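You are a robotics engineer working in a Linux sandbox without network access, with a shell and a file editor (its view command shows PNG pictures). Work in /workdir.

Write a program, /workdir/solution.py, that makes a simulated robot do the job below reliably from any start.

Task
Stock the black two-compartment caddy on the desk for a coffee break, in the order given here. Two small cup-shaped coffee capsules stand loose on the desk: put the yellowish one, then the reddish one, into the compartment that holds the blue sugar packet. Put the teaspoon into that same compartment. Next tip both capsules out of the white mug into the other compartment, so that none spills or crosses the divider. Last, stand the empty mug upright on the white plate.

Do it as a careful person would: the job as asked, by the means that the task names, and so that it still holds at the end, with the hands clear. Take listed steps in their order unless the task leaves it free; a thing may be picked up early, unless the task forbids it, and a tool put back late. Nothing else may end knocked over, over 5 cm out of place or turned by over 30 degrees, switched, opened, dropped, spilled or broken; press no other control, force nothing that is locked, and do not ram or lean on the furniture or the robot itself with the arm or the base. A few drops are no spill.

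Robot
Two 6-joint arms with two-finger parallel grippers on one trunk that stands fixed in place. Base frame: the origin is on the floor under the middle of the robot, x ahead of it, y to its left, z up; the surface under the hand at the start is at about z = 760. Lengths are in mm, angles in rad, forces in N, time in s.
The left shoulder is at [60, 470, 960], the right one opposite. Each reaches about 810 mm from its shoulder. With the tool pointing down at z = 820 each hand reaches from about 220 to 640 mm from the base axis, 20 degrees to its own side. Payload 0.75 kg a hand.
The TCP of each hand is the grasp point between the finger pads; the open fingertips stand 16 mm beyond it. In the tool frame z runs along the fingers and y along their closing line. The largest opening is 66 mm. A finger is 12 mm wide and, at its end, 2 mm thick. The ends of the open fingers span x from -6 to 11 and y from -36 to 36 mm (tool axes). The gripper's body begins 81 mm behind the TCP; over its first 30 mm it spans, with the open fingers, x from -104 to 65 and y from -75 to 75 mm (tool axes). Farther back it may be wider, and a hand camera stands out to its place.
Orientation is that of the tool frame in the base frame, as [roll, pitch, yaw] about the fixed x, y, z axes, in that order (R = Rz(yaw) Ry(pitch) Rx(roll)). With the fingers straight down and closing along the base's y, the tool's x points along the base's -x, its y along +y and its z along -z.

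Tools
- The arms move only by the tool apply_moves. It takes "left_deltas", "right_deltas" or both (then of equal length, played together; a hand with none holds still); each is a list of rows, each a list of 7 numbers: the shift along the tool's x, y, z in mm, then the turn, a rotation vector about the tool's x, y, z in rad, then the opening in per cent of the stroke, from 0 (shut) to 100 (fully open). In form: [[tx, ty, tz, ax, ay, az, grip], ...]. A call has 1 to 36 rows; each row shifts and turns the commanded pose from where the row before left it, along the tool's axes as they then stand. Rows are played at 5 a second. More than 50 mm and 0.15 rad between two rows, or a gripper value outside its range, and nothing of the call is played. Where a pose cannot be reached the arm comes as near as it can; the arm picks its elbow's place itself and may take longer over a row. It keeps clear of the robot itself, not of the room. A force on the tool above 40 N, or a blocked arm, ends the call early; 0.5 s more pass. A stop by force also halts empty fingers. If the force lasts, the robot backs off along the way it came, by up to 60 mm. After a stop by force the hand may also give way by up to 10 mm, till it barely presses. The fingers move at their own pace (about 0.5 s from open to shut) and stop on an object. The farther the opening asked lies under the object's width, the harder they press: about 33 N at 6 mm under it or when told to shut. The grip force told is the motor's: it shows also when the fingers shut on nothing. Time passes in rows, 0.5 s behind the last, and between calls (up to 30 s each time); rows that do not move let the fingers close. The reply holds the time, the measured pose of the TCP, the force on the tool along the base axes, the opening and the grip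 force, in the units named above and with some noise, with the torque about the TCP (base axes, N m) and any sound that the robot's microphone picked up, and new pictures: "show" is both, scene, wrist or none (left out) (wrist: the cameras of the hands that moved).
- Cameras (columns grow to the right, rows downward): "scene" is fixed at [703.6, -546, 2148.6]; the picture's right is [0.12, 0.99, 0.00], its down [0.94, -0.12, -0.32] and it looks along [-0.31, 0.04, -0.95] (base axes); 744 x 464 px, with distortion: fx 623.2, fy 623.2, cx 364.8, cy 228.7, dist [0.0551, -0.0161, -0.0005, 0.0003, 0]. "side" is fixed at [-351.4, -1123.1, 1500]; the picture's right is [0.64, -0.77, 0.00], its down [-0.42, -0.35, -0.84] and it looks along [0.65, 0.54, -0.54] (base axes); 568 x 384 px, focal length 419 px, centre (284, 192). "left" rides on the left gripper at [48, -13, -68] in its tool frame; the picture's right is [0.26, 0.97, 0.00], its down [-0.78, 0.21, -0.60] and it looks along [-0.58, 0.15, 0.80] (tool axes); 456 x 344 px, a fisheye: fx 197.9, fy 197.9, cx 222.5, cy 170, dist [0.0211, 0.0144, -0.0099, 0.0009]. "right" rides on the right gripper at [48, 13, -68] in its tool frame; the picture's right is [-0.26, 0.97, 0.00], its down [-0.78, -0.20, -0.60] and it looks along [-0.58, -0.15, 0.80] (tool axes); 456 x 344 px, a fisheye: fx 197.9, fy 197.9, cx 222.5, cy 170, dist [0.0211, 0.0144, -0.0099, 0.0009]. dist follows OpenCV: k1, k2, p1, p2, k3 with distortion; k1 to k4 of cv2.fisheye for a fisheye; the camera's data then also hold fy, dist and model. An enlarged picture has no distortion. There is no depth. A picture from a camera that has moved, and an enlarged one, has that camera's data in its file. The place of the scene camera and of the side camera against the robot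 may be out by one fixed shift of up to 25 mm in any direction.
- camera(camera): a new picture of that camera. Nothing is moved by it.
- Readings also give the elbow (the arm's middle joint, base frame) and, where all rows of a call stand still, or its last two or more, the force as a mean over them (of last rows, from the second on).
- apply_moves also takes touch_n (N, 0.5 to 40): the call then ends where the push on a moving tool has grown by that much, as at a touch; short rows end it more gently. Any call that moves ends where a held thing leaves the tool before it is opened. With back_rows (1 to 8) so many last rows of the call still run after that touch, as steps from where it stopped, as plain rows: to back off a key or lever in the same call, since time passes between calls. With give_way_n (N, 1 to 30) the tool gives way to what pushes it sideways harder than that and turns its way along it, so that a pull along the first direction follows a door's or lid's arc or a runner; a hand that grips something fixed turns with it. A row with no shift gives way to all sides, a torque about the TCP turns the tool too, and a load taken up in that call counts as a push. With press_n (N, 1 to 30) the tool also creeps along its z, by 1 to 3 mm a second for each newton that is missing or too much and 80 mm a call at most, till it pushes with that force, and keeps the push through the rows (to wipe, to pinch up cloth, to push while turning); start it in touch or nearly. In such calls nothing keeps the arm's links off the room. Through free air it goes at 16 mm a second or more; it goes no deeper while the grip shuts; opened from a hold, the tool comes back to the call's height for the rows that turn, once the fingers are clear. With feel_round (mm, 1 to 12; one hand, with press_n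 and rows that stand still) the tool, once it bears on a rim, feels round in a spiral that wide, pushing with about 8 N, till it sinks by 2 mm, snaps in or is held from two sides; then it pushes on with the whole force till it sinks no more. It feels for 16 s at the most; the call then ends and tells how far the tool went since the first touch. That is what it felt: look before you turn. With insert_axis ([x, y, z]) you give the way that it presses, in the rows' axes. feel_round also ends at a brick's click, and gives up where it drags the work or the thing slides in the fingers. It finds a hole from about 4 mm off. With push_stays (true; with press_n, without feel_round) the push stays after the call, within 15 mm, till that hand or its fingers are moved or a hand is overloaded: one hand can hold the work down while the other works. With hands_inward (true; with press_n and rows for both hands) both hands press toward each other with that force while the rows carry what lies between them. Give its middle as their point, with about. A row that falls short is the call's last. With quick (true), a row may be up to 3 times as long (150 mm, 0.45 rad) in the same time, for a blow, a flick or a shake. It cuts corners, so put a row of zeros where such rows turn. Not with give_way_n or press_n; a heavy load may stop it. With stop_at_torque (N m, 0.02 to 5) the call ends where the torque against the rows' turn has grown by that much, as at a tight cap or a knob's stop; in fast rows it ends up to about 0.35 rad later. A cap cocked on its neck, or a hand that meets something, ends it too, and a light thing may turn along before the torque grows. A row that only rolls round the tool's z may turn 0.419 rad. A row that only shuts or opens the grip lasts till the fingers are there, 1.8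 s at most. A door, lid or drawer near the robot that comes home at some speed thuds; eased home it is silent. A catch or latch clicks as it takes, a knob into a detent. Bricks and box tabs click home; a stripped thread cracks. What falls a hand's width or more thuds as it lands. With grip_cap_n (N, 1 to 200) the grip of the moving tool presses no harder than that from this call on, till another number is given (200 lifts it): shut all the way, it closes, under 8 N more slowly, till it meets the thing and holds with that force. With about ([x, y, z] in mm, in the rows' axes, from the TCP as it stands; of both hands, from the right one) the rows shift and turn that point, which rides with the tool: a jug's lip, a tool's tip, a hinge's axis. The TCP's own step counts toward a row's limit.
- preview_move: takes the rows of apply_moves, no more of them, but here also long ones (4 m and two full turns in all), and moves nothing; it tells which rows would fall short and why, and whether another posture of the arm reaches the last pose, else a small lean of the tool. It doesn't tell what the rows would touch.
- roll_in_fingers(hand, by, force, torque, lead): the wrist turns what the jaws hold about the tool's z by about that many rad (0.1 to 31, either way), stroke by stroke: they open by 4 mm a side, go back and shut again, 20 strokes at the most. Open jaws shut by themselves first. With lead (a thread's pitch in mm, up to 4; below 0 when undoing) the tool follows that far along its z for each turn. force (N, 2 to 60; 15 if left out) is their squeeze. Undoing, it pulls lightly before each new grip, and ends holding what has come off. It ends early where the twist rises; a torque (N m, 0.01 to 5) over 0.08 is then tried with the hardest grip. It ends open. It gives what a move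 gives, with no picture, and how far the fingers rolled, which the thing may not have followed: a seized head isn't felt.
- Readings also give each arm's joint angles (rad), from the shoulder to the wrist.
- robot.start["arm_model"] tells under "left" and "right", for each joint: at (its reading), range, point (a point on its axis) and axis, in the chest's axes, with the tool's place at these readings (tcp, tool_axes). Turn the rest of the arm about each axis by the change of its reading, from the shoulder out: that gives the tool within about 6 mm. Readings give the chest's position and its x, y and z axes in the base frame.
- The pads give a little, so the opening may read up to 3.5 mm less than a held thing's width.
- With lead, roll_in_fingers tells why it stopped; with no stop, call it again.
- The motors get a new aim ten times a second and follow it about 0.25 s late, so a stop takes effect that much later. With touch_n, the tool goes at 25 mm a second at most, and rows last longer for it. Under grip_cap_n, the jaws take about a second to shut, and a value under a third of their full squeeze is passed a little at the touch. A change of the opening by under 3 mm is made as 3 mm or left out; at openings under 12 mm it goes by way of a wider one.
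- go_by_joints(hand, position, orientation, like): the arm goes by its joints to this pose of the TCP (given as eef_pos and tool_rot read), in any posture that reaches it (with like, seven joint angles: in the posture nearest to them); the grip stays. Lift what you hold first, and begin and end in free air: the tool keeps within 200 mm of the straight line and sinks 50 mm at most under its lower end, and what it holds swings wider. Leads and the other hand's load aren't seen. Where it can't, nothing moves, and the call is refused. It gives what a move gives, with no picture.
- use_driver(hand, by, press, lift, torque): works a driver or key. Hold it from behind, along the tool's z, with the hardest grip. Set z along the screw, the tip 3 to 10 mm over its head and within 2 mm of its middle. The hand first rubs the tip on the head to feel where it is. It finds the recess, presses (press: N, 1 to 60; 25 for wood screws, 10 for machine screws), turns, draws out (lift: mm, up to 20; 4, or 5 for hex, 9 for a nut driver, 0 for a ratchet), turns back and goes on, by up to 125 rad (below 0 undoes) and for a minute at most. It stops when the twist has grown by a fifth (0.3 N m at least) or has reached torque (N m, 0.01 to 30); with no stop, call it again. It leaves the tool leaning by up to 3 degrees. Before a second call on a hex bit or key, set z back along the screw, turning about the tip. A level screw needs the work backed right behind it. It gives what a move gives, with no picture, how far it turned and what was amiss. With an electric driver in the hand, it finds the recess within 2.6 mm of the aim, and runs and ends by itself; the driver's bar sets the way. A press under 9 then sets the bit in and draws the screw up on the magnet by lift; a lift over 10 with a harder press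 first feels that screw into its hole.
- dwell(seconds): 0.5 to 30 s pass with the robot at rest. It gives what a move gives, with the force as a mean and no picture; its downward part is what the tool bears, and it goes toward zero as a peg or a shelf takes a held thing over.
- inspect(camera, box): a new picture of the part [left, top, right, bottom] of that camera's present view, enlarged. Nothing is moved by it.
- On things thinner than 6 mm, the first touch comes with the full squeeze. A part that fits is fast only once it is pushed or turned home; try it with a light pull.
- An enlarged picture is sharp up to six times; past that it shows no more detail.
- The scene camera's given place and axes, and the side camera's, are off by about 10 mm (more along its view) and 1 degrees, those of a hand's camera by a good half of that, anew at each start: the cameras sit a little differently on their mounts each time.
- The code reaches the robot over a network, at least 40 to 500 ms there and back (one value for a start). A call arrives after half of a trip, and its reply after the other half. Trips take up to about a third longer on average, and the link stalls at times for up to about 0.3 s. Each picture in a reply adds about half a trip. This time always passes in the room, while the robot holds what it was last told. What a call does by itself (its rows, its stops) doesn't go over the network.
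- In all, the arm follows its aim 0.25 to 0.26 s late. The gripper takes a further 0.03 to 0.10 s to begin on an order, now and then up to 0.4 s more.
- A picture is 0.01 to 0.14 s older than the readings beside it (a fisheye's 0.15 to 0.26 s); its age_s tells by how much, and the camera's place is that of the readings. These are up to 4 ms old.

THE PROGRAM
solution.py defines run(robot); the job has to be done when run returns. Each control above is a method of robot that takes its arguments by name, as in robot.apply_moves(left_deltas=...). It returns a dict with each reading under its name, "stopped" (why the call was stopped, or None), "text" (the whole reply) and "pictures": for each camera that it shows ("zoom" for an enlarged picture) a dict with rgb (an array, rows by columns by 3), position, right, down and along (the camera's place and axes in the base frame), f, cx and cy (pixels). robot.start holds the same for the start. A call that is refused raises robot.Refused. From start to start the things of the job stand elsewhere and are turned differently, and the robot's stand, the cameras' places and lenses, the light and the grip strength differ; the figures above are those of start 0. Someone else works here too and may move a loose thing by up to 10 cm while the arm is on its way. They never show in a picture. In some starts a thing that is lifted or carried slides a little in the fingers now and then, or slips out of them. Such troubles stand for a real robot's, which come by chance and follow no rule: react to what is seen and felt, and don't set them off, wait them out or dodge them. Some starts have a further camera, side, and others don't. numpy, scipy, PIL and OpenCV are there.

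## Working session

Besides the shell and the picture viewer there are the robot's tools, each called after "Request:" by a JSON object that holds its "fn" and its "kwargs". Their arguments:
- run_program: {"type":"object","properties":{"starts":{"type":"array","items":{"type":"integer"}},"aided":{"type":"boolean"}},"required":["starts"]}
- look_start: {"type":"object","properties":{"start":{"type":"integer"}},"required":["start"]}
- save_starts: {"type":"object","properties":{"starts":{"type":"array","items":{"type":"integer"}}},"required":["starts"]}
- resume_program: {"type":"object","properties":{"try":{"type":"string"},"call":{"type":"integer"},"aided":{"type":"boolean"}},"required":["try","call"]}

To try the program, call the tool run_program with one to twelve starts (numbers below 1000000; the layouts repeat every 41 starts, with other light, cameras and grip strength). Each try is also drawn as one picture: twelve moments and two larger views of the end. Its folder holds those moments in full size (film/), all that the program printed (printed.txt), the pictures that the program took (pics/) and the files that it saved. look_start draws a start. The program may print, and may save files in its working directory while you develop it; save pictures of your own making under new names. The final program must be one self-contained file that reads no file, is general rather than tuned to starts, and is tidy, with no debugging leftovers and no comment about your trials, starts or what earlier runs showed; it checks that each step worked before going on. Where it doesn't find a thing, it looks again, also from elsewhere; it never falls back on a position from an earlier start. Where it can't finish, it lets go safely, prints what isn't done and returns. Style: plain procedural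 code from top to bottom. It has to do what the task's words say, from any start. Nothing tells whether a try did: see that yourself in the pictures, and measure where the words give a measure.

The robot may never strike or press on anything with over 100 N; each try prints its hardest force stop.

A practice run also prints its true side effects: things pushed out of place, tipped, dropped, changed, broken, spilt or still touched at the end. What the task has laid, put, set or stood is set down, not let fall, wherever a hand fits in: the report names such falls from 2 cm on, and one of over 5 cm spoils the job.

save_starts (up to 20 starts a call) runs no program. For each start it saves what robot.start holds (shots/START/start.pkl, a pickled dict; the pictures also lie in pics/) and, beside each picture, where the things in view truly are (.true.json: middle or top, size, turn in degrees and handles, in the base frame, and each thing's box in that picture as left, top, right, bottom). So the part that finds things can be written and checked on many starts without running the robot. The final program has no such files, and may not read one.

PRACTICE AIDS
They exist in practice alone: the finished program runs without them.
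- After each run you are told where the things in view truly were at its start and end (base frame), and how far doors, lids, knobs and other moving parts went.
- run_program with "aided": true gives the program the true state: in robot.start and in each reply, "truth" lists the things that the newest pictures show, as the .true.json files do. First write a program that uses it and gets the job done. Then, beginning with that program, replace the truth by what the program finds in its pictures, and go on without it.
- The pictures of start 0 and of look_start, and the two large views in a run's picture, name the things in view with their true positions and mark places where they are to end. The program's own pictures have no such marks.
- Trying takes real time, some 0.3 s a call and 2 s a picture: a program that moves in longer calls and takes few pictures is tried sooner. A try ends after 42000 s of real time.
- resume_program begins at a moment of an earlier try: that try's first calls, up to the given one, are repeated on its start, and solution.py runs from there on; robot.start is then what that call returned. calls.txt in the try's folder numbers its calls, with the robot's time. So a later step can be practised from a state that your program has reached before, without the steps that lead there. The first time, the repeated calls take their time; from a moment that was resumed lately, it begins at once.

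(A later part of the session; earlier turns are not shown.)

```bash
cd /workdir && cat build.sh && wc -l src/*.py && cat src/10_base.py src/20_vision.py
```

```text
#!/bin/sh
# ./build.sh        -> dev/sol.py and a logging solution.py;  ./build.sh final -> plain solution.py
cd /workdir; cat src/[0-9]*.py > dev/sol.py
if [ "$1" = final ]; then cp dev/sol.py solution.py; else cat dev/sol.py dev/wrap.py > solution.py; fi
python3 -m py_compile solution.py
  119 src/10_base.py
  389 src/20_vision.py
  127 src/25_small.py
  194 src/30_plan.py
  209 src/32_grasp.py
  164 src/35_move.py
  364 src/40_task.py
 1566 total
"""Stock the caddy: two capsules and the teaspoon beside the sugar, the mug's capsules
into the other compartment, the mug onto the plate. Lengths in mm, angles in rad."""
import cv2
import numpy as np
from scipy import ndimage
from scipy.optimize import least_squares
from scipy.spatial.transform import Rotation

RANDOM = np.random.default_rng(0)
DESK = 760.0
UP = np.array([0.0, 0.0, 1.0])
SHOULDER = {"left": np.array([60.0, 470, 960]), "right": np.array([60.0, -470, 960])}
MIRROR = {"left": -1, "right": 1}
JOINT_LOW = np.array([-3.054, -1.815, 0.035, -3.054, -1.832, -3.054])
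JOINT_HIGH = np.array([3.054, 1.221, 3.106, 3.054, 2.199, 3.054])
UPPER_ARM = np.array([59.55, 0, 300])
FOREARM, WRIST_TO_TCP, STROKE = 300.0, 200.0, 66.0
FINGERTIP = np.array([3.0, 0, 16])          # the point between the fingertips, tool frame
HAND_CAMERA = np.array([48.0, 0, -68])

# The things' sizes; heights count from the desk.
CADDY_RIM, CADDY_TOP, CADDY_FLOOR = 117.0, 210.0, 4.0
MUG_RADIUS, MUG_BORE, MUG_HEIGHT = 40.0, 36.3, 95.0
PLATE_RADIUS, PLATE_RIM, PLATE_WELL = 99.5, 19.0, 7.0


# ---------------------------------------------------------------- geometry

def turn(axis, angle):
    """Rotation matrices about the x (0), y (1) or z (2) axis."""
    angle = np.asarray(angle, float)
    i, j = (axis + 1) % 3, (axis + 2) % 3
    m = np.zeros(angle.shape + (3, 3))
    m[..., axis, axis] = 1
    m[..., i, i] = m[..., j, j] = np.cos(angle)
    m[..., j, i] = np.sin(angle)
    m[..., i, j] = -np.sin(angle)
    return m


def spin(vector):
    """Rotation matrices of rotation vectors."""
    vector = np.asarray(vector, float)
    return Rotation.from_rotvec(vector.reshape(-1, 3)).as_matrix().reshape(vector.shape + (3,))


def xyz(x, y, z):
    return np.stack(np.broadcast_arrays(x, y, z), -1).astype(float)


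def wrap(angle):
    return (angle + np.pi) % (2 * np.pi) - np.pi


def placed(spot, points):
    """Points of a thing that stands on the desk at spot = (x, y, yaw), in the base frame."""
    return np.asarray(points, float) @ turn(2, spot[2]).T + [spot[0], spot[1], DESK]


def local(spot, points):
    return (points - np.array([spot[0], spot[1], DESK])) @ turn(2, spot[2])


def ring(radius, z, n=48):
    a = np.arange(n) * 2 * np.pi / n
    return xyz(radius * np.cos(a), radius * np.sin(a), z)


def rounded(half_x, half_y, radius, z):
    a = (np.arange(4)[:, None] + np.linspace(0.001, 0.999, 7)).ravel() * np.pi / 2
    c, s = np.cos(a), np.sin(a)
    return xyz(np.sign(c) * (half_x - radius) + radius * c, np.sign(s) * (half_y - radius) + radius * s, z)


def oblong(x0, x1, y0, y1, z):
    return xyz([x0, x1, x1, x0], [y0, y0, y1, y1], z)


def along(corners, step):
    """Evenly spaced points round a closed polygon."""
    corners = np.vstack([corners, corners[:1]])
    length = np.r_[0, np.cumsum(np.linalg.norm(np.diff(corners, axis=0), axis=1))]
    at = np.arange(0, length[-1], step)
    return np.stack([np.interp(at, length, c) for c in corners.T], -1)


def forward(hand, q):
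    """TCP, tool axes and elbow for joint angles q."""
    q = np.asarray(q, float)
    axes = turn(2, q[..., 0]) @ turn(1, q[..., 1])
    elbow = SHOULDER[hand] + axes @ UPPER_ARM
    axes = axes @ turn(1, q[..., 2])
    wrist = elbow + FOREARM * axes[..., 2]
    axes = axes @ turn(2, q[..., 3]) @ turn(1, q[..., 4]) @ turn(2, q[..., 5])
    return wrist + WRIST_TO_TCP * axes[..., 2], axes, elbow


def inverse(hand, tcp, axes):
    """Joint angles (elbow up, wrist bent forward) for a tool pose, and the reach to spare."""
    wrist = tcp - WRIST_TO_TCP * axes[..., 2] - SHOULDER[hand]
    upper, crank = np.linalg.norm(UPPER_ARM), np.arctan2(UPPER_ARM[0], UPPER_ARM[2])
    far = np.linalg.norm(wrist, axis=-1)
    bend = np.arccos(np.clip((far ** 2 - upper ** 2 - FOREARM ** 2) / (2 * upper * FOREARM), -1, 1))
    rise = np.arctan2(FOREARM * np.sin(bend), upper + FOREARM * np.cos(bend))
    q0 = np.arctan2(wrist[..., 1], wrist[..., 0])
    q1 = np.arccos(wrist[..., 2] / far) - rise - crank
    q2 = bend + crank
    m = np.swapaxes(turn(2, q0) @ turn(1, q1 + q2), -1, -2) @ axes
    q3 = np.arctan2(m[..., 1, 2], m[..., 0, 2])
    q4 = np.arccos(np.clip(m[..., 2, 2], -1, 1))
    q5 = np.arctan2(m[..., 2, 1], -m[..., 2, 0])
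    return np.stack([q0, q1, q2, q3, q4, q5], -1), upper + FOREARM - far


def read_joints(reply, hand):
    s = MIRROR[hand]
    return np.array(reply[hand + "_joint angles"])[[0, 1, 3, 4, 5, 6]] * [s, 1, 1, s, 1, s]


# ---------------------------------------------------------------- shapes, each a list of convex parts

def finger_parts(gap):
    """The tapered ends of both fingers, tool frame."""
    end = np.vstack([oblong(-1.7, 8.8, 0, 2, 16), oblong(-19.7, 17.8, 4.5, 23, -34)])
    return [(end + [0, gap / 2, 0]) * [1, side, 1] for side in (-1, 1)]


def arm_parts(hand, q):
    """Rough upper arm, forearm and hand, base frame."""
    tcp, axes, elbow = forward(hand, q)
    ball = np.vstack([ring(30, -30, 6), ring(42, 0, 8), ring(30, 30, 6)])
    links = [SHOULDER[hand] + ball, elbow + ball, tcp - WRIST_TO_TCP * axes[:, 2] + ball]
    gripper = np.vstack([oblong(-5, 10, -38, 38, 16), oblong(-25, 25, -78, 78, -95), oblong(-110, 65, -25, 25, -110)])
    return [np.vstack(pair) for pair in zip(links, links[1:] + [tcp + gripper @ axes.T])]


def handle_parts():
    a = np.linspace(-np.pi / 2, np.pi / 2, 7)
    cuts = [xyz(42 + np.array([25, 34, 34, 25]) * np.cos(t), [-7, -7, 7, 7],
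                52 + np.array([25, 34, 34, 25]) * np.sin(t)) for t in a]
    return [np.vstack(pair) for pair in zip(cuts, cuts[1:])]


SHAPES = {
    "caddy": [np.vstack([rounded(179.5, 129.5, 35, CADDY_RIM - 0.5), rounded(179.5, 129.5, 35, CADDY_RIM - 4.5)]),
              np.vstack([rounded(176, 126, 32, CADDY_RIM - 5), rounded(162.4, 110.6, 28, 0)]),
              np.vstack([oblong(-172, 172, -4, 4, CADDY_RIM), oblong(-100, 100, -4, 4, CADDY_TOP)])],
    "plate": [np.vstack([ring(PLATE_RADIUS, PLATE_RIM), ring(60, 0)])],
    "mug": [np.vstack([ring(MUG_RADIUS, MUG_HEIGHT - 1), ring(38, 3)])] + handle_parts(),
}
TOP = {"caddy": CADDY_RIM, "plate": PLATE_RIM, "mug": MUG_HEIGHT}
PLATFORM = np.vstack([oblong(-200, 180, -625, 625, 835), oblong(-200, 180, -625, 625, 800)])


# ---------------------------------------------------------------- cameras

def project(cam, points):
    """Pixels of points in the base frame."""
    x, y, z = np.moveaxis((points - cam["position"]) @ cam["axes"], -1, 0)
    if cam.get("model") == "fisheye":
        r = np.hypot(x, y) + 1e-9
        t = np.minimum(np.arctan2(r, z), 1.7)
        scale = t * np.polyval([*cam["dist"][::-1], 1], t * t) / r
        u, v = x * scale, y * scale
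    else:
        z = np.maximum(z, 1e-3)
        u, v = np.clip(x / z, -20, 20), np.clip(y / z, -20, 20)
        if "dist" in cam:
            k1, k2, p1, p2, k3 = cam["dist"]
            r2 = np.minimum(u * u + v * v, 2)
            scale = np.polyval([k3, k2, k1, 1], r2)
            u, v = (u * scale + 2 * p1 * u * v + p2 * (r2 + 2 * u * u),
                    v * scale + 2 * p2 * u * v + p1 * (r2 + 2 * v * v))
    return np.stack([cam["cx"] + cam["f"] * u, cam["cy"] + cam.get("fy", cam["f"]) * v], -1)


def nudged(cam, change):
    """The camera shifted by change[:3] and turned by change[3:]."""
    return dict(cam, position=cam["position"] + change[:3], axes=spin(change[3:6]) @ cam["axes"])


def shot_of(picture, source, reply):
    """A picture with what the robot read beside it."""
    axes = Rotation.from_matrix(np.stack([picture[k] for k in ("right", "down", "along")], 1)).as_matrix()
    shot = dict(picture, source=source, axes=axes, position=np.array(picture["position"], float))
    if source in SHOULDER:
        tool = Rotation.from_euler("xyz", reply[source + "_tool_rot"]).as_matrix()
        shot.update(joints=read_joints(reply, source), gap=reply[source + "_finger_gap"],
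                    mount=((shot["position"] - reply[source + "_eef_pos"]) @ tool, tool.T @ axes))
    else:
        shot["arms"] = [part for hand in SHOULDER for part in arm_parts(hand, read_joints(reply, hand))]
    return shot


def corrected(shot, errors):
    """The shot with its camera where it truly is. A fixed camera's errors are a shift and a turn;
    a hand's are six joint offsets, then the shift and turn of its camera on the mount."""
    error = errors[shot["source"]]
    if shot["source"] not in SHOULDER:
        return nudged(shot, error)
    tcp, tool, _ = forward(shot["source"], shot["joints"] + error[:6])
    return dict(shot, tcp=tcp, tool=tool, position=tcp + tool @ (shot["mount"][0] + error[6:9]),
                axes=tool @ spin(error[9:12]) @ shot["mount"][1])


def sample(image, pixels):
    pixels = np.asarray(pixels, np.float32)
    flat = pixels if pixels.ndim == 3 else pixels[None]
    values = cv2.remap(image, flat[..., 0], flat[..., 1], cv2.INTER_LINEAR)
    return values if pixels.ndim == 3 else values[0]


def outline(eye, part, step):
    """Points on the edges of a convex part that bound it as seen from the eye, clockwise."""
    rays = part - eye
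    rays = rays / np.linalg.norm(rays, axis=1, keepdims=True)
    view = -UP if rays[:, 2].max() < -0.05 else rays.mean(0)
    right = np.cross(view, np.eye(3)[np.argmin(np.abs(view))])
    flat = rays @ np.stack([right, np.cross(view, right)], 1) / np.maximum(rays @ view, 0.01)[:, None]
    return along(part[cv2.convexHull(flat.astype(np.float32) * 1000, returnPoints=False)[:, 0]], step)


def covered(cam, parts):
    """Mask of the pixels that the parts cover."""
    mask = np.zeros(cam["rgb"].shape[:2], np.float32)
    for part in parts:
        edge = outline(cam["position"], part, np.ptp(part, axis=0).max() / 25)
        cv2.fillPoly(mask, [np.round(project(cam, edge) * 8).astype(np.int32)], 1, shift=3)
    return mask


def lens_mask(cam):
    rows, cols = np.indices(cam["rgb"].shape[:2])
    reach = 1.1 * cam["f"] if cam.get("model") == "fisheye" else np.inf
    return (np.hypot(cols - cam["cx"], rows - cam["cy"]) < reach).astype(np.float32)


def open_view(cam):
    """Mask of the pixels where neither the robot nor what it holds hides the room."""
    parts = [PLATFORM] + cam.get("arms", [])
    if "tool" in cam:
        root = np.vstack([oblong(-22, 20, 3, 25, -32), oblong(-30, 29, 4, 28, -52), oblong(-30, 29, 5, 28, -64)])
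        own = finger_parts(cam["gap"]) + [(root + [0, cam["gap"] / 2, 0]) * [1, side, 1] for side in (-1, 1)]
        parts += [cam["tcp"] + part @ cam["tool"].T for part in own + cam.get("held", [])]
    return cv2.erode(lens_mask(cam) * (1 - covered(cam, parts)), np.ones((7, 7)))


def top_view(cam, centre, half, height, step):
    """The picture laid out on a level plane, with its pixels sorted into soft colour classes.
    Rows run along the base's x, columns along its y."""
    half = np.broadcast_to(half, 2)
    xs, ys = (centre[i] + step * np.arange(-(half[i] // step), half[i] // step + 1) for i in (0, 1))
    points = xyz(xs[:, None], ys[None, :], DESK + height)
    pixels = project(cam, points)
    rgb = sample(cv2.GaussianBlur(cam["rgb"].astype(np.float32), (0, 0), 0.7), pixels)
    seen = (sample(open_view(cam), pixels) > 0.99).astype(np.float32)
    return dict(colours(rgb, seen, cam["rgb"]), points=points, seen=seen, step=step, height=height, cam=cam)


def ramp(value, zero, one):
    return np.clip((value - zero) / (one - zero), 0, 1).astype(np.float32)


def colours(rgb, seen, whole):
    """Colour classes, judged against the desk's wood so that light and colour cast drop out."""
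    pool = np.vstack([rgb[seen > 0], whole[::12, ::12].reshape(-1, 3)]) + 6.0
    r, g, b = pool.T
    orange = pool[(r > 1.15 * g) & (r < 2.3 * g) & (g > 1.25 * b) & (r > 40)]
    wood = np.median(orange, 0) if len(orange) else np.array([160.0, 105, 60])
    r, g, b = np.moveaxis(np.log((rgb + 6) / wood), -1, 0)
    greener, bluer = g - r, b - g
    unlike = ramp(np.hypot(1.6 * greener, bluer), 0.16, 0.38)
    dark = ramp(r, -0.45, -0.8) * unlike
    tint = (bluer - 1.22 * greener).astype(np.float32)      # zero for wood and for white; red is above, yellow below
    blue = ramp(greener + bluer, 1.1, 1.3) * ramp(tint, -0.45, -0.3)
    grey = ramp(greener, 0.08, 0.2) * ramp(bluer, 0.05, 0.22) * ramp(tint, -0.45, -0.25) * (1 - blue)
    return dict(rgb=rgb, light=g.astype(np.float32), unlike=unlike, dark=dark, tint=tint, blue=blue, greener=greener,
                white=grey * ramp(g, -0.5, -0.15), pale=ramp(greener + bluer, 0.05, 0.6))


def sketch(view, parts, at, half):
    """Mask of how parts that stand round the point `at` would look in the top view."""
    n = int(half // view["step"])
    image = np.zeros((2 * n + 1, 2 * n + 1), np.uint8)
    eye = view["cam"]["position"] - [at[0], at[1], DESK]
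    for part in parts:
        flat = eye[:2] + (part - eye)[:, :2] * ((view["height"] - eye[2]) / np.minimum(part[:, 2:] - eye[2], -5))
        hull = cv2.convexHull(np.round((flat[:, ::-1] / view["step"] + n) * 16).astype(np.int32))
        cv2.fillConvexPoly(image, hull, 1, shift=4)
    return image > 0


def share(view, image, mask, hidden=0.5):
    """For each place, the mean of the image under the mask; what isn't seen counts as `hidden`."""
    kernel = mask.astype(np.float32) / max(mask.sum(), 1)
    return hidden + cv2.filter2D((image - hidden) * view["seen"], -1, kernel, borderType=cv2.BORDER_CONSTANT)


def surround(view, mask, near, far):
    away = ndimage.distance_transform_edt(~mask) * view["step"]
    return (away > near) & (away <= far)


def best_place(view, score, yaw):
    at = np.unravel_index(np.argmax(score), score.shape)
    return float(score[at]), np.array([*view["points"][at][:2], yaw])


def near(view, centre, half):
    return np.all(np.abs(view["points"][..., :2] - centre[:2]) <= half, -1)


def spot_large(cam, name, centre, half, yaws, seen_from):
    """Rough place of the caddy or the plate by its colour and silhouette: (score, spot)."""
    size, step = (280, 6) if name == "caddy" else (130, 4)
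    view = top_view(cam, centre, np.add(half, size), TOP[name], step)
    image = view["dark"] if name == "caddy" else view["white"] * ramp(view["light"], 0.1, 0.3)
    found = []
    for yaw in yaws:
        mask = sketch(view, [part @ turn(2, yaw).T for part in SHAPES[name]], seen_from, size)
        score = ((share(view, image, mask) + share(view, image, surround(view, ~mask, 0, 20))) / 2
                 - share(view, image, surround(view, mask, 0, 4 * step)))
        found.append(best_place(view, score * near(view, centre, half), yaw))
    return max(found, key=lambda f: f[0])


def spot_mug(cam, centre, half):
    """Rough place of the mug by the bright ring of its rim: (score, spot); the yaw is its handle's."""
    view = top_view(cam, centre, np.add(half, 50), MUG_HEIGHT, 2)
    pale = np.log(view["rgb"][..., 2] + 20)
    score = 0
    for direction in ring(0.5, 0, 16)[:, :2]:
        inner, rim, outer = (tuple(-np.round(r * direction).astype(int)) for r in (26, 37.5, 46))
        bright = np.roll(pale, rim, (0, 1))
        stands_out = (0.7 * ramp(bright - np.roll(pale, outer, (0, 1)), 0, 0.3)
                      + 0.3 * ramp(bright - np.roll(pale, inner, (0, 1)), 0, 0.2))
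        score = score + stands_out * np.roll(view["white"] * view["seen"], rim, (0, 1)) / 16
    score, spot = best_place(view, cv2.GaussianBlur(score, (0, 0), 0.7) * near(view, centre, half), 0)
    yaws = np.radians(np.arange(0, 360, 3))
    a = np.linspace(-0.8, 1.3, 12)
    image, rise = edge_image(cam, "mug", 0.7), 0
    for side, weight in ((-14, 1), (-4, -1), (4, -1), (14, 1)):
        arc = xyz(42 + 29.5 * np.cos(a), side, 52 + 30 * np.sin(a))
        rise = rise + weight * sample(image, project(cam, placed(spot, arc @ turn(2, -yaws))))
    spot[2] = yaws[np.argmax(np.clip(rise, -0.2, 0.5).sum(1) + 0.2 * rise.sum(1))]
    return score, spot


def spot_thing(cam, name, centre, half):
    """Rough place of the caddy, the plate or the mug within `half` of `centre`: (score, spot)."""
    if name == "mug":
        return spot_mug(cam, centre, half)
    yaws = np.radians(np.arange(-90, 90, 4)) if name == "caddy" else [0.0]
    _, spot = spot_large(cam, name, centre, half, yaws, centre if np.max(half) < 300 else cam["position"])
    return spot_large(cam, name, spot, 40, yaws, spot)


# ---------------------------------------------------------------- fitting outlines to edges

def off_plate(spots):
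    """How far the mug is from the plate's middle."""
    return np.linalg.norm(spots["mug"][:2] - spots["plate"][:2]) if "plate" in spots else np.inf


def standing(spots, name, points):
    """Points of a large thing in the base frame; the mug may stand on the plate."""
    return placed(spots[name], points) + PLATE_WELL * UP * (name == "mug" and off_plate(spots) < PLATE_RADIUS)


def expected_edges(cam, spots, name):
    """Points of a thing's outline that should show against the background: (own frame, pixels, normals).
    In front of the plate the mug shows by the near side of its mouth."""
    eye = local(spots[name], cam["position"])
    loops = [outline(eye, part, 5.0 if name == "mug" else 9.0) for part in SHAPES[name]]
    outer = sum(map(len, loops))
    if name == "mug" and off_plate(spots) < PLATE_RADIUS:
        loops.append(ring(MUG_BORE, MUG_HEIGHT - 1, 72))
    ahead = np.vstack([np.roll(loop, -1, 0) for loop in loops])
    points = (np.vstack(loops) + ahead) / 2
    pixels = project(cam, standing(spots, name, points))
    tangent = project(cam, standing(spots, name, ahead)) - pixels
    normals = tangent[:, ::-1] * [1, -1] / (np.linalg.norm(tangent, axis=1, keepdims=True) + 1e-9)
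    view = open_view(cam)
    things = covered(cam, [standing(spots, n, part) for n in SHAPES if n in spots for part in SHAPES[n]])
    keep = np.r_[sample(things, pixels + 3 * normals)[:outer] < 0.01, points[outer:, :2] @ eye[:2] > 0]
    keep &= (sample(view, pixels + 3 * normals) > 0.99) & (sample(view, pixels - 3 * normals) > 0.99)
    return points[keep], pixels[keep], normals[keep]


def edge_image(cam, name, blur):
    """An image whose values rise from the thing to the wood round it."""
    r, _, b = np.moveaxis(cam["rgb"].astype(np.float32), -1, 0)
    image = r - 0.5 * b if name == "caddy" else 0.3 * r - b
    return cv2.GaussianBlur(image, (0, 0), blur) / float(np.percentile(r, 80) + 10)


def find_edges(cam, spots, name, reach):
    """The edges found within `reach` pixels of a thing's expected outline: (name, points, pixels, normals)."""
    points, pixels, normals = expected_edges(cam, spots, name)
    if len(points) == 0:
        return name, points, pixels, normals
    steps = np.arange(-reach - 1, reach + 1.1, 0.25)
    profile = sample(edge_image(cam, name, 0.7), pixels[:, None] + steps[:, None] * normals[:, None])
    slope = ndimage.gaussian_filter1d(profile, 2.5, axis=1, order=1, mode="nearest") * 4
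    best = np.argmax(slope * (1 - 0.3 * (steps / (reach + 1)) ** 2), 1)
    keep = (slope[np.arange(len(best)), best] > 0.025) & (np.abs(steps[best]) <= reach)
    return name, points[keep], (pixels + steps[best, None] * normals)[keep], normals[keep]


def misfit(cam, spots, edges):
    """Distances in pixels between found edges and the outlines."""
    return np.concatenate([np.sum((project(cam, standing(spots, name, points)) - pixels) * normals, 1)
                           for name, points, pixels, normals in edges])


def solve(residuals, start, spread, scale):
    """Robust least squares for values that are expected within `spread` of zero."""
    def weighed(x):
        r = residuals(x * spread) / scale
        return np.r_[np.sign(r) * np.sqrt(np.log1p(r * r)), 2 * x]
    return least_squares(weighed, start / spread, max_nfev=25, ftol=1e-4, diff_step=None).x * spread


def align(cam, spots):
    """Turn and shift a hand camera till the large things' outlines lie on their edges."""
    tries = np.radians(np.mgrid[-11:12:1.5, -11:12:1.5, -12:13:2].reshape(3, -1).T)
    score = np.zeros(len(tries))
    for name in SHAPES:
        points, _, normals = expected_edges(cam, spots, name)
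        if len(points):
            image, view = edge_image(cam, name, 2.0), open_view(cam)
            rays = placed(spots[name], points[::2]) - cam["position"]
            pixels = project(cam, cam["position"] + rays @ spin(tries))
            outer, inner = pixels + 4 * normals[::2], pixels - 4 * normals[::2]
            rise = np.clip(sample(image, outer) - sample(image, inner), -0.1, 0.3)
            score += np.sum(rise * sample(view, outer) * sample(view, inner), 1)
    change = np.r_[0, 0, 0, tries[np.argmax(score)]]
    for reach in (10, 6, 3):
        edges = [find_edges(nudged(cam, change), spots, name, reach) for name in SHAPES]
        change = solve(lambda x: misfit(nudged(cam, x), spots, edges), change,
                       np.array([30, 30, 30, 0.15, 0.15, 0.15]), reach / 4)
    return nudged(cam, change)


ERROR_SPREAD = {
    "scene": np.r_[15, 15, 25, np.radians([1, 1, 1])],
    "left": np.r_[np.radians([1.2, 0.7, 0.7, 4, 2, 4]), 6, 6, 6, np.radians([0.6, 0.6, 0.6])],
}
ERROR_SPREAD["right"] = ERROR_SPREAD["left"]
SPOT_SPREAD = np.array([100, 100, 0.5])


def adjust(world, shots, edges, sources, names, scale):
    """Fit the errors of the given cameras and the places of the given things to all the edges."""
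    errors, spots = world["errors"], world["spots"]
    spread = [ERROR_SPREAD[s] for s in sources] + [SPOT_SPREAD] * len(names)

    def unpack(x):
        values = np.split(x, np.cumsum([len(s) for s in spread]))
        return ({**errors, **dict(zip(sources, values))},
                {**spots, **{n: spots[n] + v for n, v in zip(names, values[len(sources):])}})

    def residuals(x):
        new_errors, new_spots = unpack(x)
        return np.concatenate([misfit(corrected(s, new_errors), new_spots, e) for s, e in zip(shots, edges)])

    start = np.concatenate([errors[s] for s in sources] + [np.zeros(3)] * len(names))
    world["errors"], world["spots"] = unpack(solve(residuals, start, np.concatenate(spread), scale))


def refine(world, shots, sources, names, reaches):
    """Search for edges ever closer to the outlines, and fit to them each time."""
    for reach in reaches:
        cams = [corrected(shot, world["errors"]) for shot in shots]
        edges = [[find_edges(cam, world["spots"], name, reach) for name in names] for cam in cams]
        adjust(world, shots, edges, sources, names, max(reach / 4, 0.6))


def agreement(world, shot, name):
    """The share of a thing's visible outline that lies on an edge; low where little of it shows."""
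    cam, spots = corrected(shot, world["errors"]), world["spots"]
    return len(find_edges(cam, spots, name, 2.5)[1]) / max(len(expected_edges(cam, spots, name)[0]), 20)


def find_large(world, shot, name):
    """Bring the place of the caddy, the plate or the mug up to date; tells whether the shot shows it."""
    last = world["spots"].get(name)
    if last is not None and shot["source"] == "scene" and agreement(world, shot, name) > 0.7:
        return True

    def fitted(spot):
        trial = dict(world, spots={**world["spots"], name: spot})
        refine(trial, [shot], [], [name], (8, 4, 2) if shot["source"] == "scene" else (12, 6, 3))
        return agreement(trial, shot, name), trial["spots"][name]

    found = (0, None) if last is None else fitted(last)
    if found[0] < 0.75:
        window = (np.array([400, 0]), [450, 1200]) if last is None else (last, 200)
        score, spot = spot_thing(corrected(shot, world["errors"]), name, *window)
        if score > 0.3:
            found = max(found, fitted(spot), key=lambda f: f[0])
    if found[0] < 0.55:
        return False
    for inside in [other for other in SMALL if name == "caddy" and stowed(world, other)]:
        spot = world["spots"][inside]
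        world["spots"][inside] = np.r_[placed(found[1], local(last, spot))[:2], spot[2] + found[1][2] - last[2]]
    world["spots"][name] = found[1]
    return True
```

```bash
cd /workdir && cat src/40_task.py
```

```text
# ---------------------------------------------------------------- finding things

def folded(bearing):
    """The posture of an arm that is drawn in, with the hand high over the desk."""
    return np.array([bearing, -0.35, 1.65, 0, 1.8, 0])


def park(world, hands):
    """Fold the arms and swing them away from the caddy."""
    for hand in hands:
        towards = world["spots"]["caddy"][:2] - SHOULDER[hand][:2]
        goal = folded(np.clip(np.arctan2(towards[1], towards[0]) - MIRROR[hand] * 1.4, -2.2, 2.2))
        if np.abs(joints(world, hand) - goal).max() > 0.1:
            travel(world, hand, goal)


def make_room(world, hand):
    park(world, [other for other in world["hands"] if other != hand])


def holder(world, name):
    return next((hand for hand, arm in world["arms"].items() if arm["holds"] == name), None)


def survey(world):
    """Find the caddy, the plate and the mug, and give the scene camera's last shot. While one of them
    doesn't show, the folded arms swing on, which uncovers the desk and lets their cameras look too."""
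    missing, sources = [name for name in SHAPES if not holder(world, name)], ["scene"]
    for bearing in (-2.0, -1.3, -0.6, 0.1, 0.8, 0.0):
        for source in sources:
            shot = snap(world, source)
            missing = [name for name in missing if not find_large(world, shot, name)]
        if not missing:
            return shot
        for hand in SHOULDER:
            follow(world, hand, np.linspace(joints(world, hand), folded(MIRROR[hand] * bearing)))
        sources = [*SHOULDER, "scene"]
    raise Trouble(f"the {missing[0]} is not to be seen")


def calibrate(world, overview):
    """Look at the caddy from several postures to learn where the hands and cameras truly are; gives the shots."""
    spots, shots = world["spots"], [overview]
    for hand in world["hands"]:
        make_room(world, hand)
        postures = [posture for target in placed(spots["caddy"], xyz(-40, [-140, 140], 40))
                    for posture in viewpoints(world, hand, target, (290, 480), 5)]
        while postures:
            postures.sort(key=lambda q: np.abs(q - joints(world, hand)).max())
            travel(world, hand, postures.pop(0))
            shots.append(snap(world, hand))
    cams = [corrected(shot, world["errors"]) for shot in shots]
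    cams[1:] = [align(cam, spots) for cam in cams[1:]]
    sources, names = ["scene", *world["hands"]], list(SHAPES)
    adjust(world, shots, [[find_edges(cam, spots, name, 3) for name in names] for cam in cams], sources, names, 5)
    refine(world, shots, sources, names, (6, 3, 2))
    if np.percentile([agreement(world, shot, "caddy") for shot in shots], 25) < 0.6:
        raise Trouble("the cameras don't agree on where the caddy is")
    return shots


def get_bearings(world):
    """Find the large things and the sugar, and calibrate the arms that can reach the caddy."""
    world["errors"] = {source: 0 * spread for source, spread in ERROR_SPREAD.items()}
    park(world, world["hands"])
    shot = survey(world)
    refine(world, [shot], ["scene"], list(SHAPES), (8, 4, 2))
    map_clutter(world, corrected(shot, world["errors"]))
    world["hands"] = [hand for hand in ("right", "left")
                      if np.linalg.norm(world["spots"]["caddy"][:2] - SHOULDER[hand][:2]) < 780]
    for shot in calibrate(world, shot):
        sugar = spot_sugar(world, corrected(shot, world["errors"]))
        if sugar is not None:
            world["sugar"] = sugar
            return
    raise Trouble("the sugar packet is not to be seen")


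def overview(world):
    """Park the arms and bring the picture of the desk up to date; gives the scene camera's view."""
    park(world, world["hands"])
    cam = corrected(survey(world), world["errors"])
    map_clutter(world, cam)
    return cam


def sights(world, places):
    """Views of the desk: first the scene camera's, then those of a hand's camera from round each place."""
    yield overview(world), world["spots"]["caddy"], [450, 700]
    for place in places:
        hand = min(world["hands"], key=lambda hand: np.linalg.norm(place[:2] - SHOULDER[hand][:2]))
        make_room(world, hand)
        steep = 0.97 if compartment(world, place) else 0.85
        for posture in viewpoints(world, hand, placed(place, [0, 0, 0]), (240, 380), 3, steep):
            travel(world, hand, posture)
            yield look(world, hand), place, 200


def search(world, cam, name, centre, half, least):
    """Bring the place of a small thing up to date; tells whether the camera sees it within `half` of `centre`.
    Look-alikes count for less: what was seen beside the thing itself, and what a close look did not bear out."""
    found, doubted = [], world["doubted"][name]
    for score, spot in spot_small(world, cam, name, centre, half, 2.5):
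        if score > 0.6 * max([least] + [best for best, _ in found]):
            score, spot = spot_small(world, sharpen(world, cam, spot, 110), name, spot, 15, 1.0)[0]
            found.append((score - 0.3 * any(np.linalg.norm(spot[:2] - old[:2]) < 15 for old in doubted), spot))
    found.sort(key=lambda f: -f[0])
    if not found or found[0][0] < least:
        return False
    world["spots"][name] = best = found[0][1]
    doubted += [spot for _, spot in found[1:] if np.linalg.norm(spot[:2] - best[:2]) > 30]
    erase_clutter(world, name)
    return True


def find_small(world, name):
    """Look for a small thing till it shows: all over the desk, where it last was, beside the caddy and in it.
    One that was let go in its compartment and shows nowhere else lies hidden there."""
    places = [placed(world["spots"]["caddy"], [-40, np.sign(world["sugar"][1]) * v, 0]) for v in (280, 60, -280)]
    if name in world["spots"]:
        places.insert(0, world["spots"][name])
    inside = stowed(world, name)
    for cam, centre, half in sights(world, places):
        if inside and search(world, cam, name, world["spots"][name], 40, 0.25):
            return
        if search(world, cam, name, centre, half, 0.75 if inside else 0.6):
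            return
    if not inside:
        world["doubted"][name].clear()
        raise Trouble(f"the {name} is not to be seen")


def shift_of(world, hand, name, least=0.55):
    """Look at a thing again; tells how far it is from where it was thought to be."""
    old = world["spots"][name]
    if name in SHAPES:
        sources = {"caddy": ["scene", hand], "plate": [hand, "scene"], "mug": [hand]}[name]
        seen = any(find_large(world, snap(world, source), name) for source in sources)
    else:
        cam = look(world, hand)
        seen = search(world, cam, name, old, 15, least) or search(world, cam, name, old, 130, 0.75)
        world["doubted"][name] += [] if seen else [old]
    if not seen:
        raise Trouble(f"the {name} is no longer where it was")
    new, lever = world["spots"][name], {"caddy": 120, "mug": 35, "teaspoon": 30, "plate": 0}.get(name, 12)
    return np.hypot(np.linalg.norm(new[:2] - old[:2]), lever * wrap(new[2] - old[2]))


# ---------------------------------------------------------------- taking and setting down

def rim_edges(world, hand, tcps, tools):
    """The edges that the hand's camera sees along the held mug's rim, for each of the given grasps."""
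    cam, band = dict(look(world, hand), held=[]), balls([ring(r, MUG_HEIGHT, 40) for r in np.arange(29, 48, 1.5)])
    pixels = project(cam, cam["tcp"] + in_hand(band, world["spots"]["mug"], tcps, tools)[..., :3] @ cam["tool"].T)
    image = cv2.GaussianBlur(np.log(cam["rgb"][..., 2].astype(np.float32) + 20), (0, 0), 1)
    light, seen = (sample(layer, pixels).reshape(len(tcps), -1, 40) for layer in (image, open_view(cam)))
    edges = ramp(np.abs(np.diff(light, axis=1)), 0, 0.2)
    edges = ((edges - edges.mean(1, keepdims=True)) * seen[:, 1:] * seen[:, :-1]).reshape(len(tcps), -1)
    return edges / np.maximum(np.linalg.norm(edges, axis=1, keepdims=True), 2)


def mug_has_slid(world, hand):
    """Whether the hand holds the mug and it has moved in the fingers; if so, its new place there is noted."""
    arm = world["arms"][hand]
    if arm["holds"] != "mug":
        return False
    tcp, axes, edges = arm["rim"]
    slide, pivot = (a.ravel() for a in np.meshgrid(np.arange(0, 42, 1.5), np.arange(-0.4, 0.41, 0.04)))
    tcps, tools = tcp + slide[:, None] * UP, axes @ turn(1, pivot)
    likeness = rim_edges(world, hand, tcps, tools) @ edges * (1 - pivot ** 2)
    moved = np.abs(in_hand(MUG_BALLS, world["spots"]["mug"], tcps, tools) - arm["load"]).max((1, 2)) > 7
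    best = np.argmax(likeness)
    if likeness[best] < max(likeness[~moved].max() + 0.1, 0.3):
        return False
    arm.update(holding(world, "mug", tcps[best], tools[best]))
    return True


def hover(world, hand, name, planner, watched):
    """Plan and go to the plan's entry, anew for as long as the watched thing turns out to be elsewhere."""
    make_room(world, hand)
    like = None
    for _ in range(4):
        plan = planner(world, hand, name, like)
        if plan["slack"] < -1:
            raise Trouble(f"the hand can't get at the {watched}")
        travel(world, hand, plan["entry"])
        shift = np.inf if mug_has_slid(world, hand) else shift_of(world, hand, watched)
        if shift < 8:
            return plan
        like = plan["values"] if shift < 20 else None
    raise Trouble(f"the {watched} doesn't stay in its place")


def take(world, name):
    """Pick a thing up with the hand that suits it best."""
    how = HANDLING[name]
    hand = best_hand(world, name)
    arm = world["arms"][hand]
    plan = hover(world, hand, name, how["grasp"], name)
    arm["opening"] = how["opening"]
    plan = how["grasp"](world, hand, name, plan["values"])
    reach(world, hand, plan["tcp"] - how["pause"] * plan["axes"][:, 2], plan["axes"], 12, 5, grip_cap_n=200)
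    if shift_of(world, hand, name, 0.35) > 10:
        raise Trouble(f"the {name} has moved")
    plan = how["grasp"](world, hand, name, plan["values"])
    reach(world, hand, plan["tcp"], plan["axes"], 8, 3)
    if name == "teaspoon":
        touch_desk(world, hand, plan["tcp"], plan["axes"])
        for opening in (27, 15) if abs(plan["axes"][2, 1]) > 0.12 else ():      # the lower finger rises as it closes
            set_fingers(world, hand, opening, grip_cap_n=how["squeeze"])
            touch_desk(world, hand, plan["tcp"], plan["axes"])
    if not how["gaps"][0] < set_fingers(world, hand, 0, grip_cap_n=how["squeeze"]) < how["gaps"][1]:
        raise Trouble(f"the fingers missed the {name}")
    tcp, axes = pose(world, hand)
    world["spots"][name] = plan.get("spot", world["spots"][name])
    arm.update(holding(world, name, tcp, axes), entry=plan["entry"])
    if name == "mug":
        arm["rim"] = tcp, axes, rim_edges(world, hand, tcp[None], axes)[0]
    withdraw(world, hand, 10)
    mug_has_slid(world, hand)


def best_hand(world, name):
    def cost(hand):
        plan = HANDLING[name]["grasp"](world, hand, name)
        arms = {hand: holding(world, name, plan["tcp"], plan["axes"])}
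        return plan["cost"] + HANDLING[name]["release"](dict(world, arms=arms), hand, name)["cost"]

    return min(world["hands"], key=cost) if len(world["hands"]) > 1 else world["hands"][0]


def set_down(world, hand, plan):
    """From the plan's entry, lower the held thing till it stands, let go and come back."""
    arm, tcp, axes = world["arms"][hand], plan["tcp"], plan["axes"]
    name, how = arm["holds"], HANDLING[arm["holds"]]
    out = forward(hand, plan["entry"])[0] - tcp
    reach(world, hand, tcp + 28 * out / np.linalg.norm(out), axes, 16, 4)
    advance(world, hand, line(world, hand, tcp - how["lean"] * UP, axes), 6)
    if pose(world, hand)[0][2] > tcp[2] + 18:
        raise Trouble(f"the {name} doesn't come down")
    set_fingers(world, hand, finger_gap(world, hand) + how["slacken"])
    (was, were), (tcp, axes), spot = arm["grasp"], pose(world, hand), world["spots"][name]
    foot, ahead = tcp + (placed(spot, [[0, 0, 0], [1, 0, 0]]) - was) @ were @ axes.T
    world["spots"][name] = np.r_[foot[:2], np.arctan2(*(ahead - foot)[1::-1])]
    arm.update(EMPTY)
    withdraw(world, hand)


# ---------------------------------------------------------------- the steps; each can be taken up again

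def stock(world, name):
    """Put a capsule or the spoon into the sugar's compartment."""
    if not holder(world, name):
        find_small(world, name)
        if stowed(world, name):
            return
        take(world, name)
    else:
        overview(world)
    hand = holder(world, name)
    set_down(world, hand, hover(world, hand, name, HANDLING[name]["release"], "caddy"))
    if not (search(world, look(world, hand), name, world["spots"][name], 40, 0.25) and stowed(world, name)):
        raise Trouble(f"the {name} doesn't show in the compartment")


def tip_out(world):
    """Tip the mug's capsules into the other compartment, little by little so that they leave it slowly.
    If none is heard to land, it is done once more, and steeper."""
    overview(world)
    if not holder(world, "mug"):
        take(world, "mug")
    hand, again, heard = holder(world, "mug"), world["tipped"], ""
    way = hover(world, hand, "mug", plan_pour, "caddy")["way"]
    for part in np.split(way, range(10, len(way))):
        advance(world, hand, part, 12, rest=4)
        heard += world["reply"]["text"]
    world["tipped"] = True
    withdraw(world, hand, 20)
    if not (again or "thud" in heard + world["reply"]["text"]):
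        raise Trouble("no capsule was heard to leave the mug")


def stand_mug(world):
    """Stand the mug on the plate."""
    if not holder(world, "mug"):
        overview(world)
        if off_plate(world["spots"]) < 25:
            return
        take(world, "mug")
    elif not find_large(world, snap(world, "scene"), "plate"):
        overview(world)
    hand = holder(world, "mug")
    plan = hover(world, hand, "mug", plan_stand, "plate")
    set_down(world, hand, plan_stand(world, hand, "mug", plan["values"]))
    shot = snap(world, hand)
    if not (find_large(world, shot, "plate") and find_large(world, shot, "mug") and off_plate(world["spots"]) < 25):
        raise Trouble("the mug doesn't stand on the plate")


def both_tipped(world):
    """Whether both of the mug's capsules show in the compartment without sugar."""
    side, seen = -np.sign(world["sugar"][1]), []
    middle, *ends = placed(world["spots"]["caddy"], xyz([0, -100, 100], 60 * side, 0))
    for cam, _, _ in sights(world, ends):
        for score, spot in spot_small(world, sharpen(world, cam, middle, 190), "teal capsule", middle, 170, 1.5):
            new = all(np.linalg.norm(spot[:2] - old) > 25 for old in seen)
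            if score > 0.35 and compartment(world, spot) == -1 and new:
                seen.append(spot[:2])
        if len(seen) >= 2:
            return True
    return False


def check_tipped(world):
    """With the hand free to look, count the mug's capsules; gives None or what is amiss.
    One that is missing may have stuck in the mug, which is then tipped and stood once more."""
    if both_tipped(world):
        return None
    trouble = attempt(world, tip_out) or attempt(world, stand_mug)
    return trouble or (None if both_tipped(world) else "the mug's capsules don't both show in the caddy")


def attempt(world, step, *arguments):
    """Take a step, anew while it goes wrong; gives None once it has worked, or the trouble that keeps coming back."""
    troubles = []
    while not troubles or troubles.count(troubles[-1]) < 5:
        try:
            return step(world, *arguments)
        except (Trouble, world["robot"].Refused) as error:
            troubles.append(str(error) if isinstance(error, Trouble) else "the robot refused a move")
    return troubles[-1]


def clear_hands(world):
    """Put down what is still held, a mug that was tipped on the plate and all else where it was, and park the arms."""
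    for hand, arm in world["arms"].items():
        if arm["holds"] == "mug" and world["tipped"]:
            attempt(world, stand_mug)
        if arm["holds"]:
            travel(world, hand, arm["entry"])
            set_down(world, hand, dict(entry=arm["entry"], tcp=arm["grasp"][0], axes=arm["grasp"][1]))
    park(world, world["hands"])


def run(robot):
    world = dict(robot=robot, reply=robot.start, spots={}, hands=[], tipped=False, doubted={name: [] for name in SMALL},
                 arms={hand: dict(EMPTY, command=read_joints(robot.start, hand), play=np.zeros(6), opening=STROKE,
                                  trail=[]) for hand in SHOULDER})
    steps = [("find the caddy, the mug and the plate", get_bearings),
             *[(f"put the {name} beside the sugar", stock, name) for name in SMALL],
             ("tip the mug out into the other compartment", tip_out),
             ("stand the mug on the plate", stand_mug),
             ("have both of the mug's capsules in the other compartment", check_tipped)]
    for done, (_, *step) in enumerate(steps):
        trouble = attempt(world, *step)
        if trouble:
            print(f"Not done, because {trouble}: " + "; ".join(text for text, *_ in steps[done:]))
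            break
    trouble = attempt(world, clear_hands)
    if trouble:
        print(f"Not done, because {trouble}: clear the hands")
```

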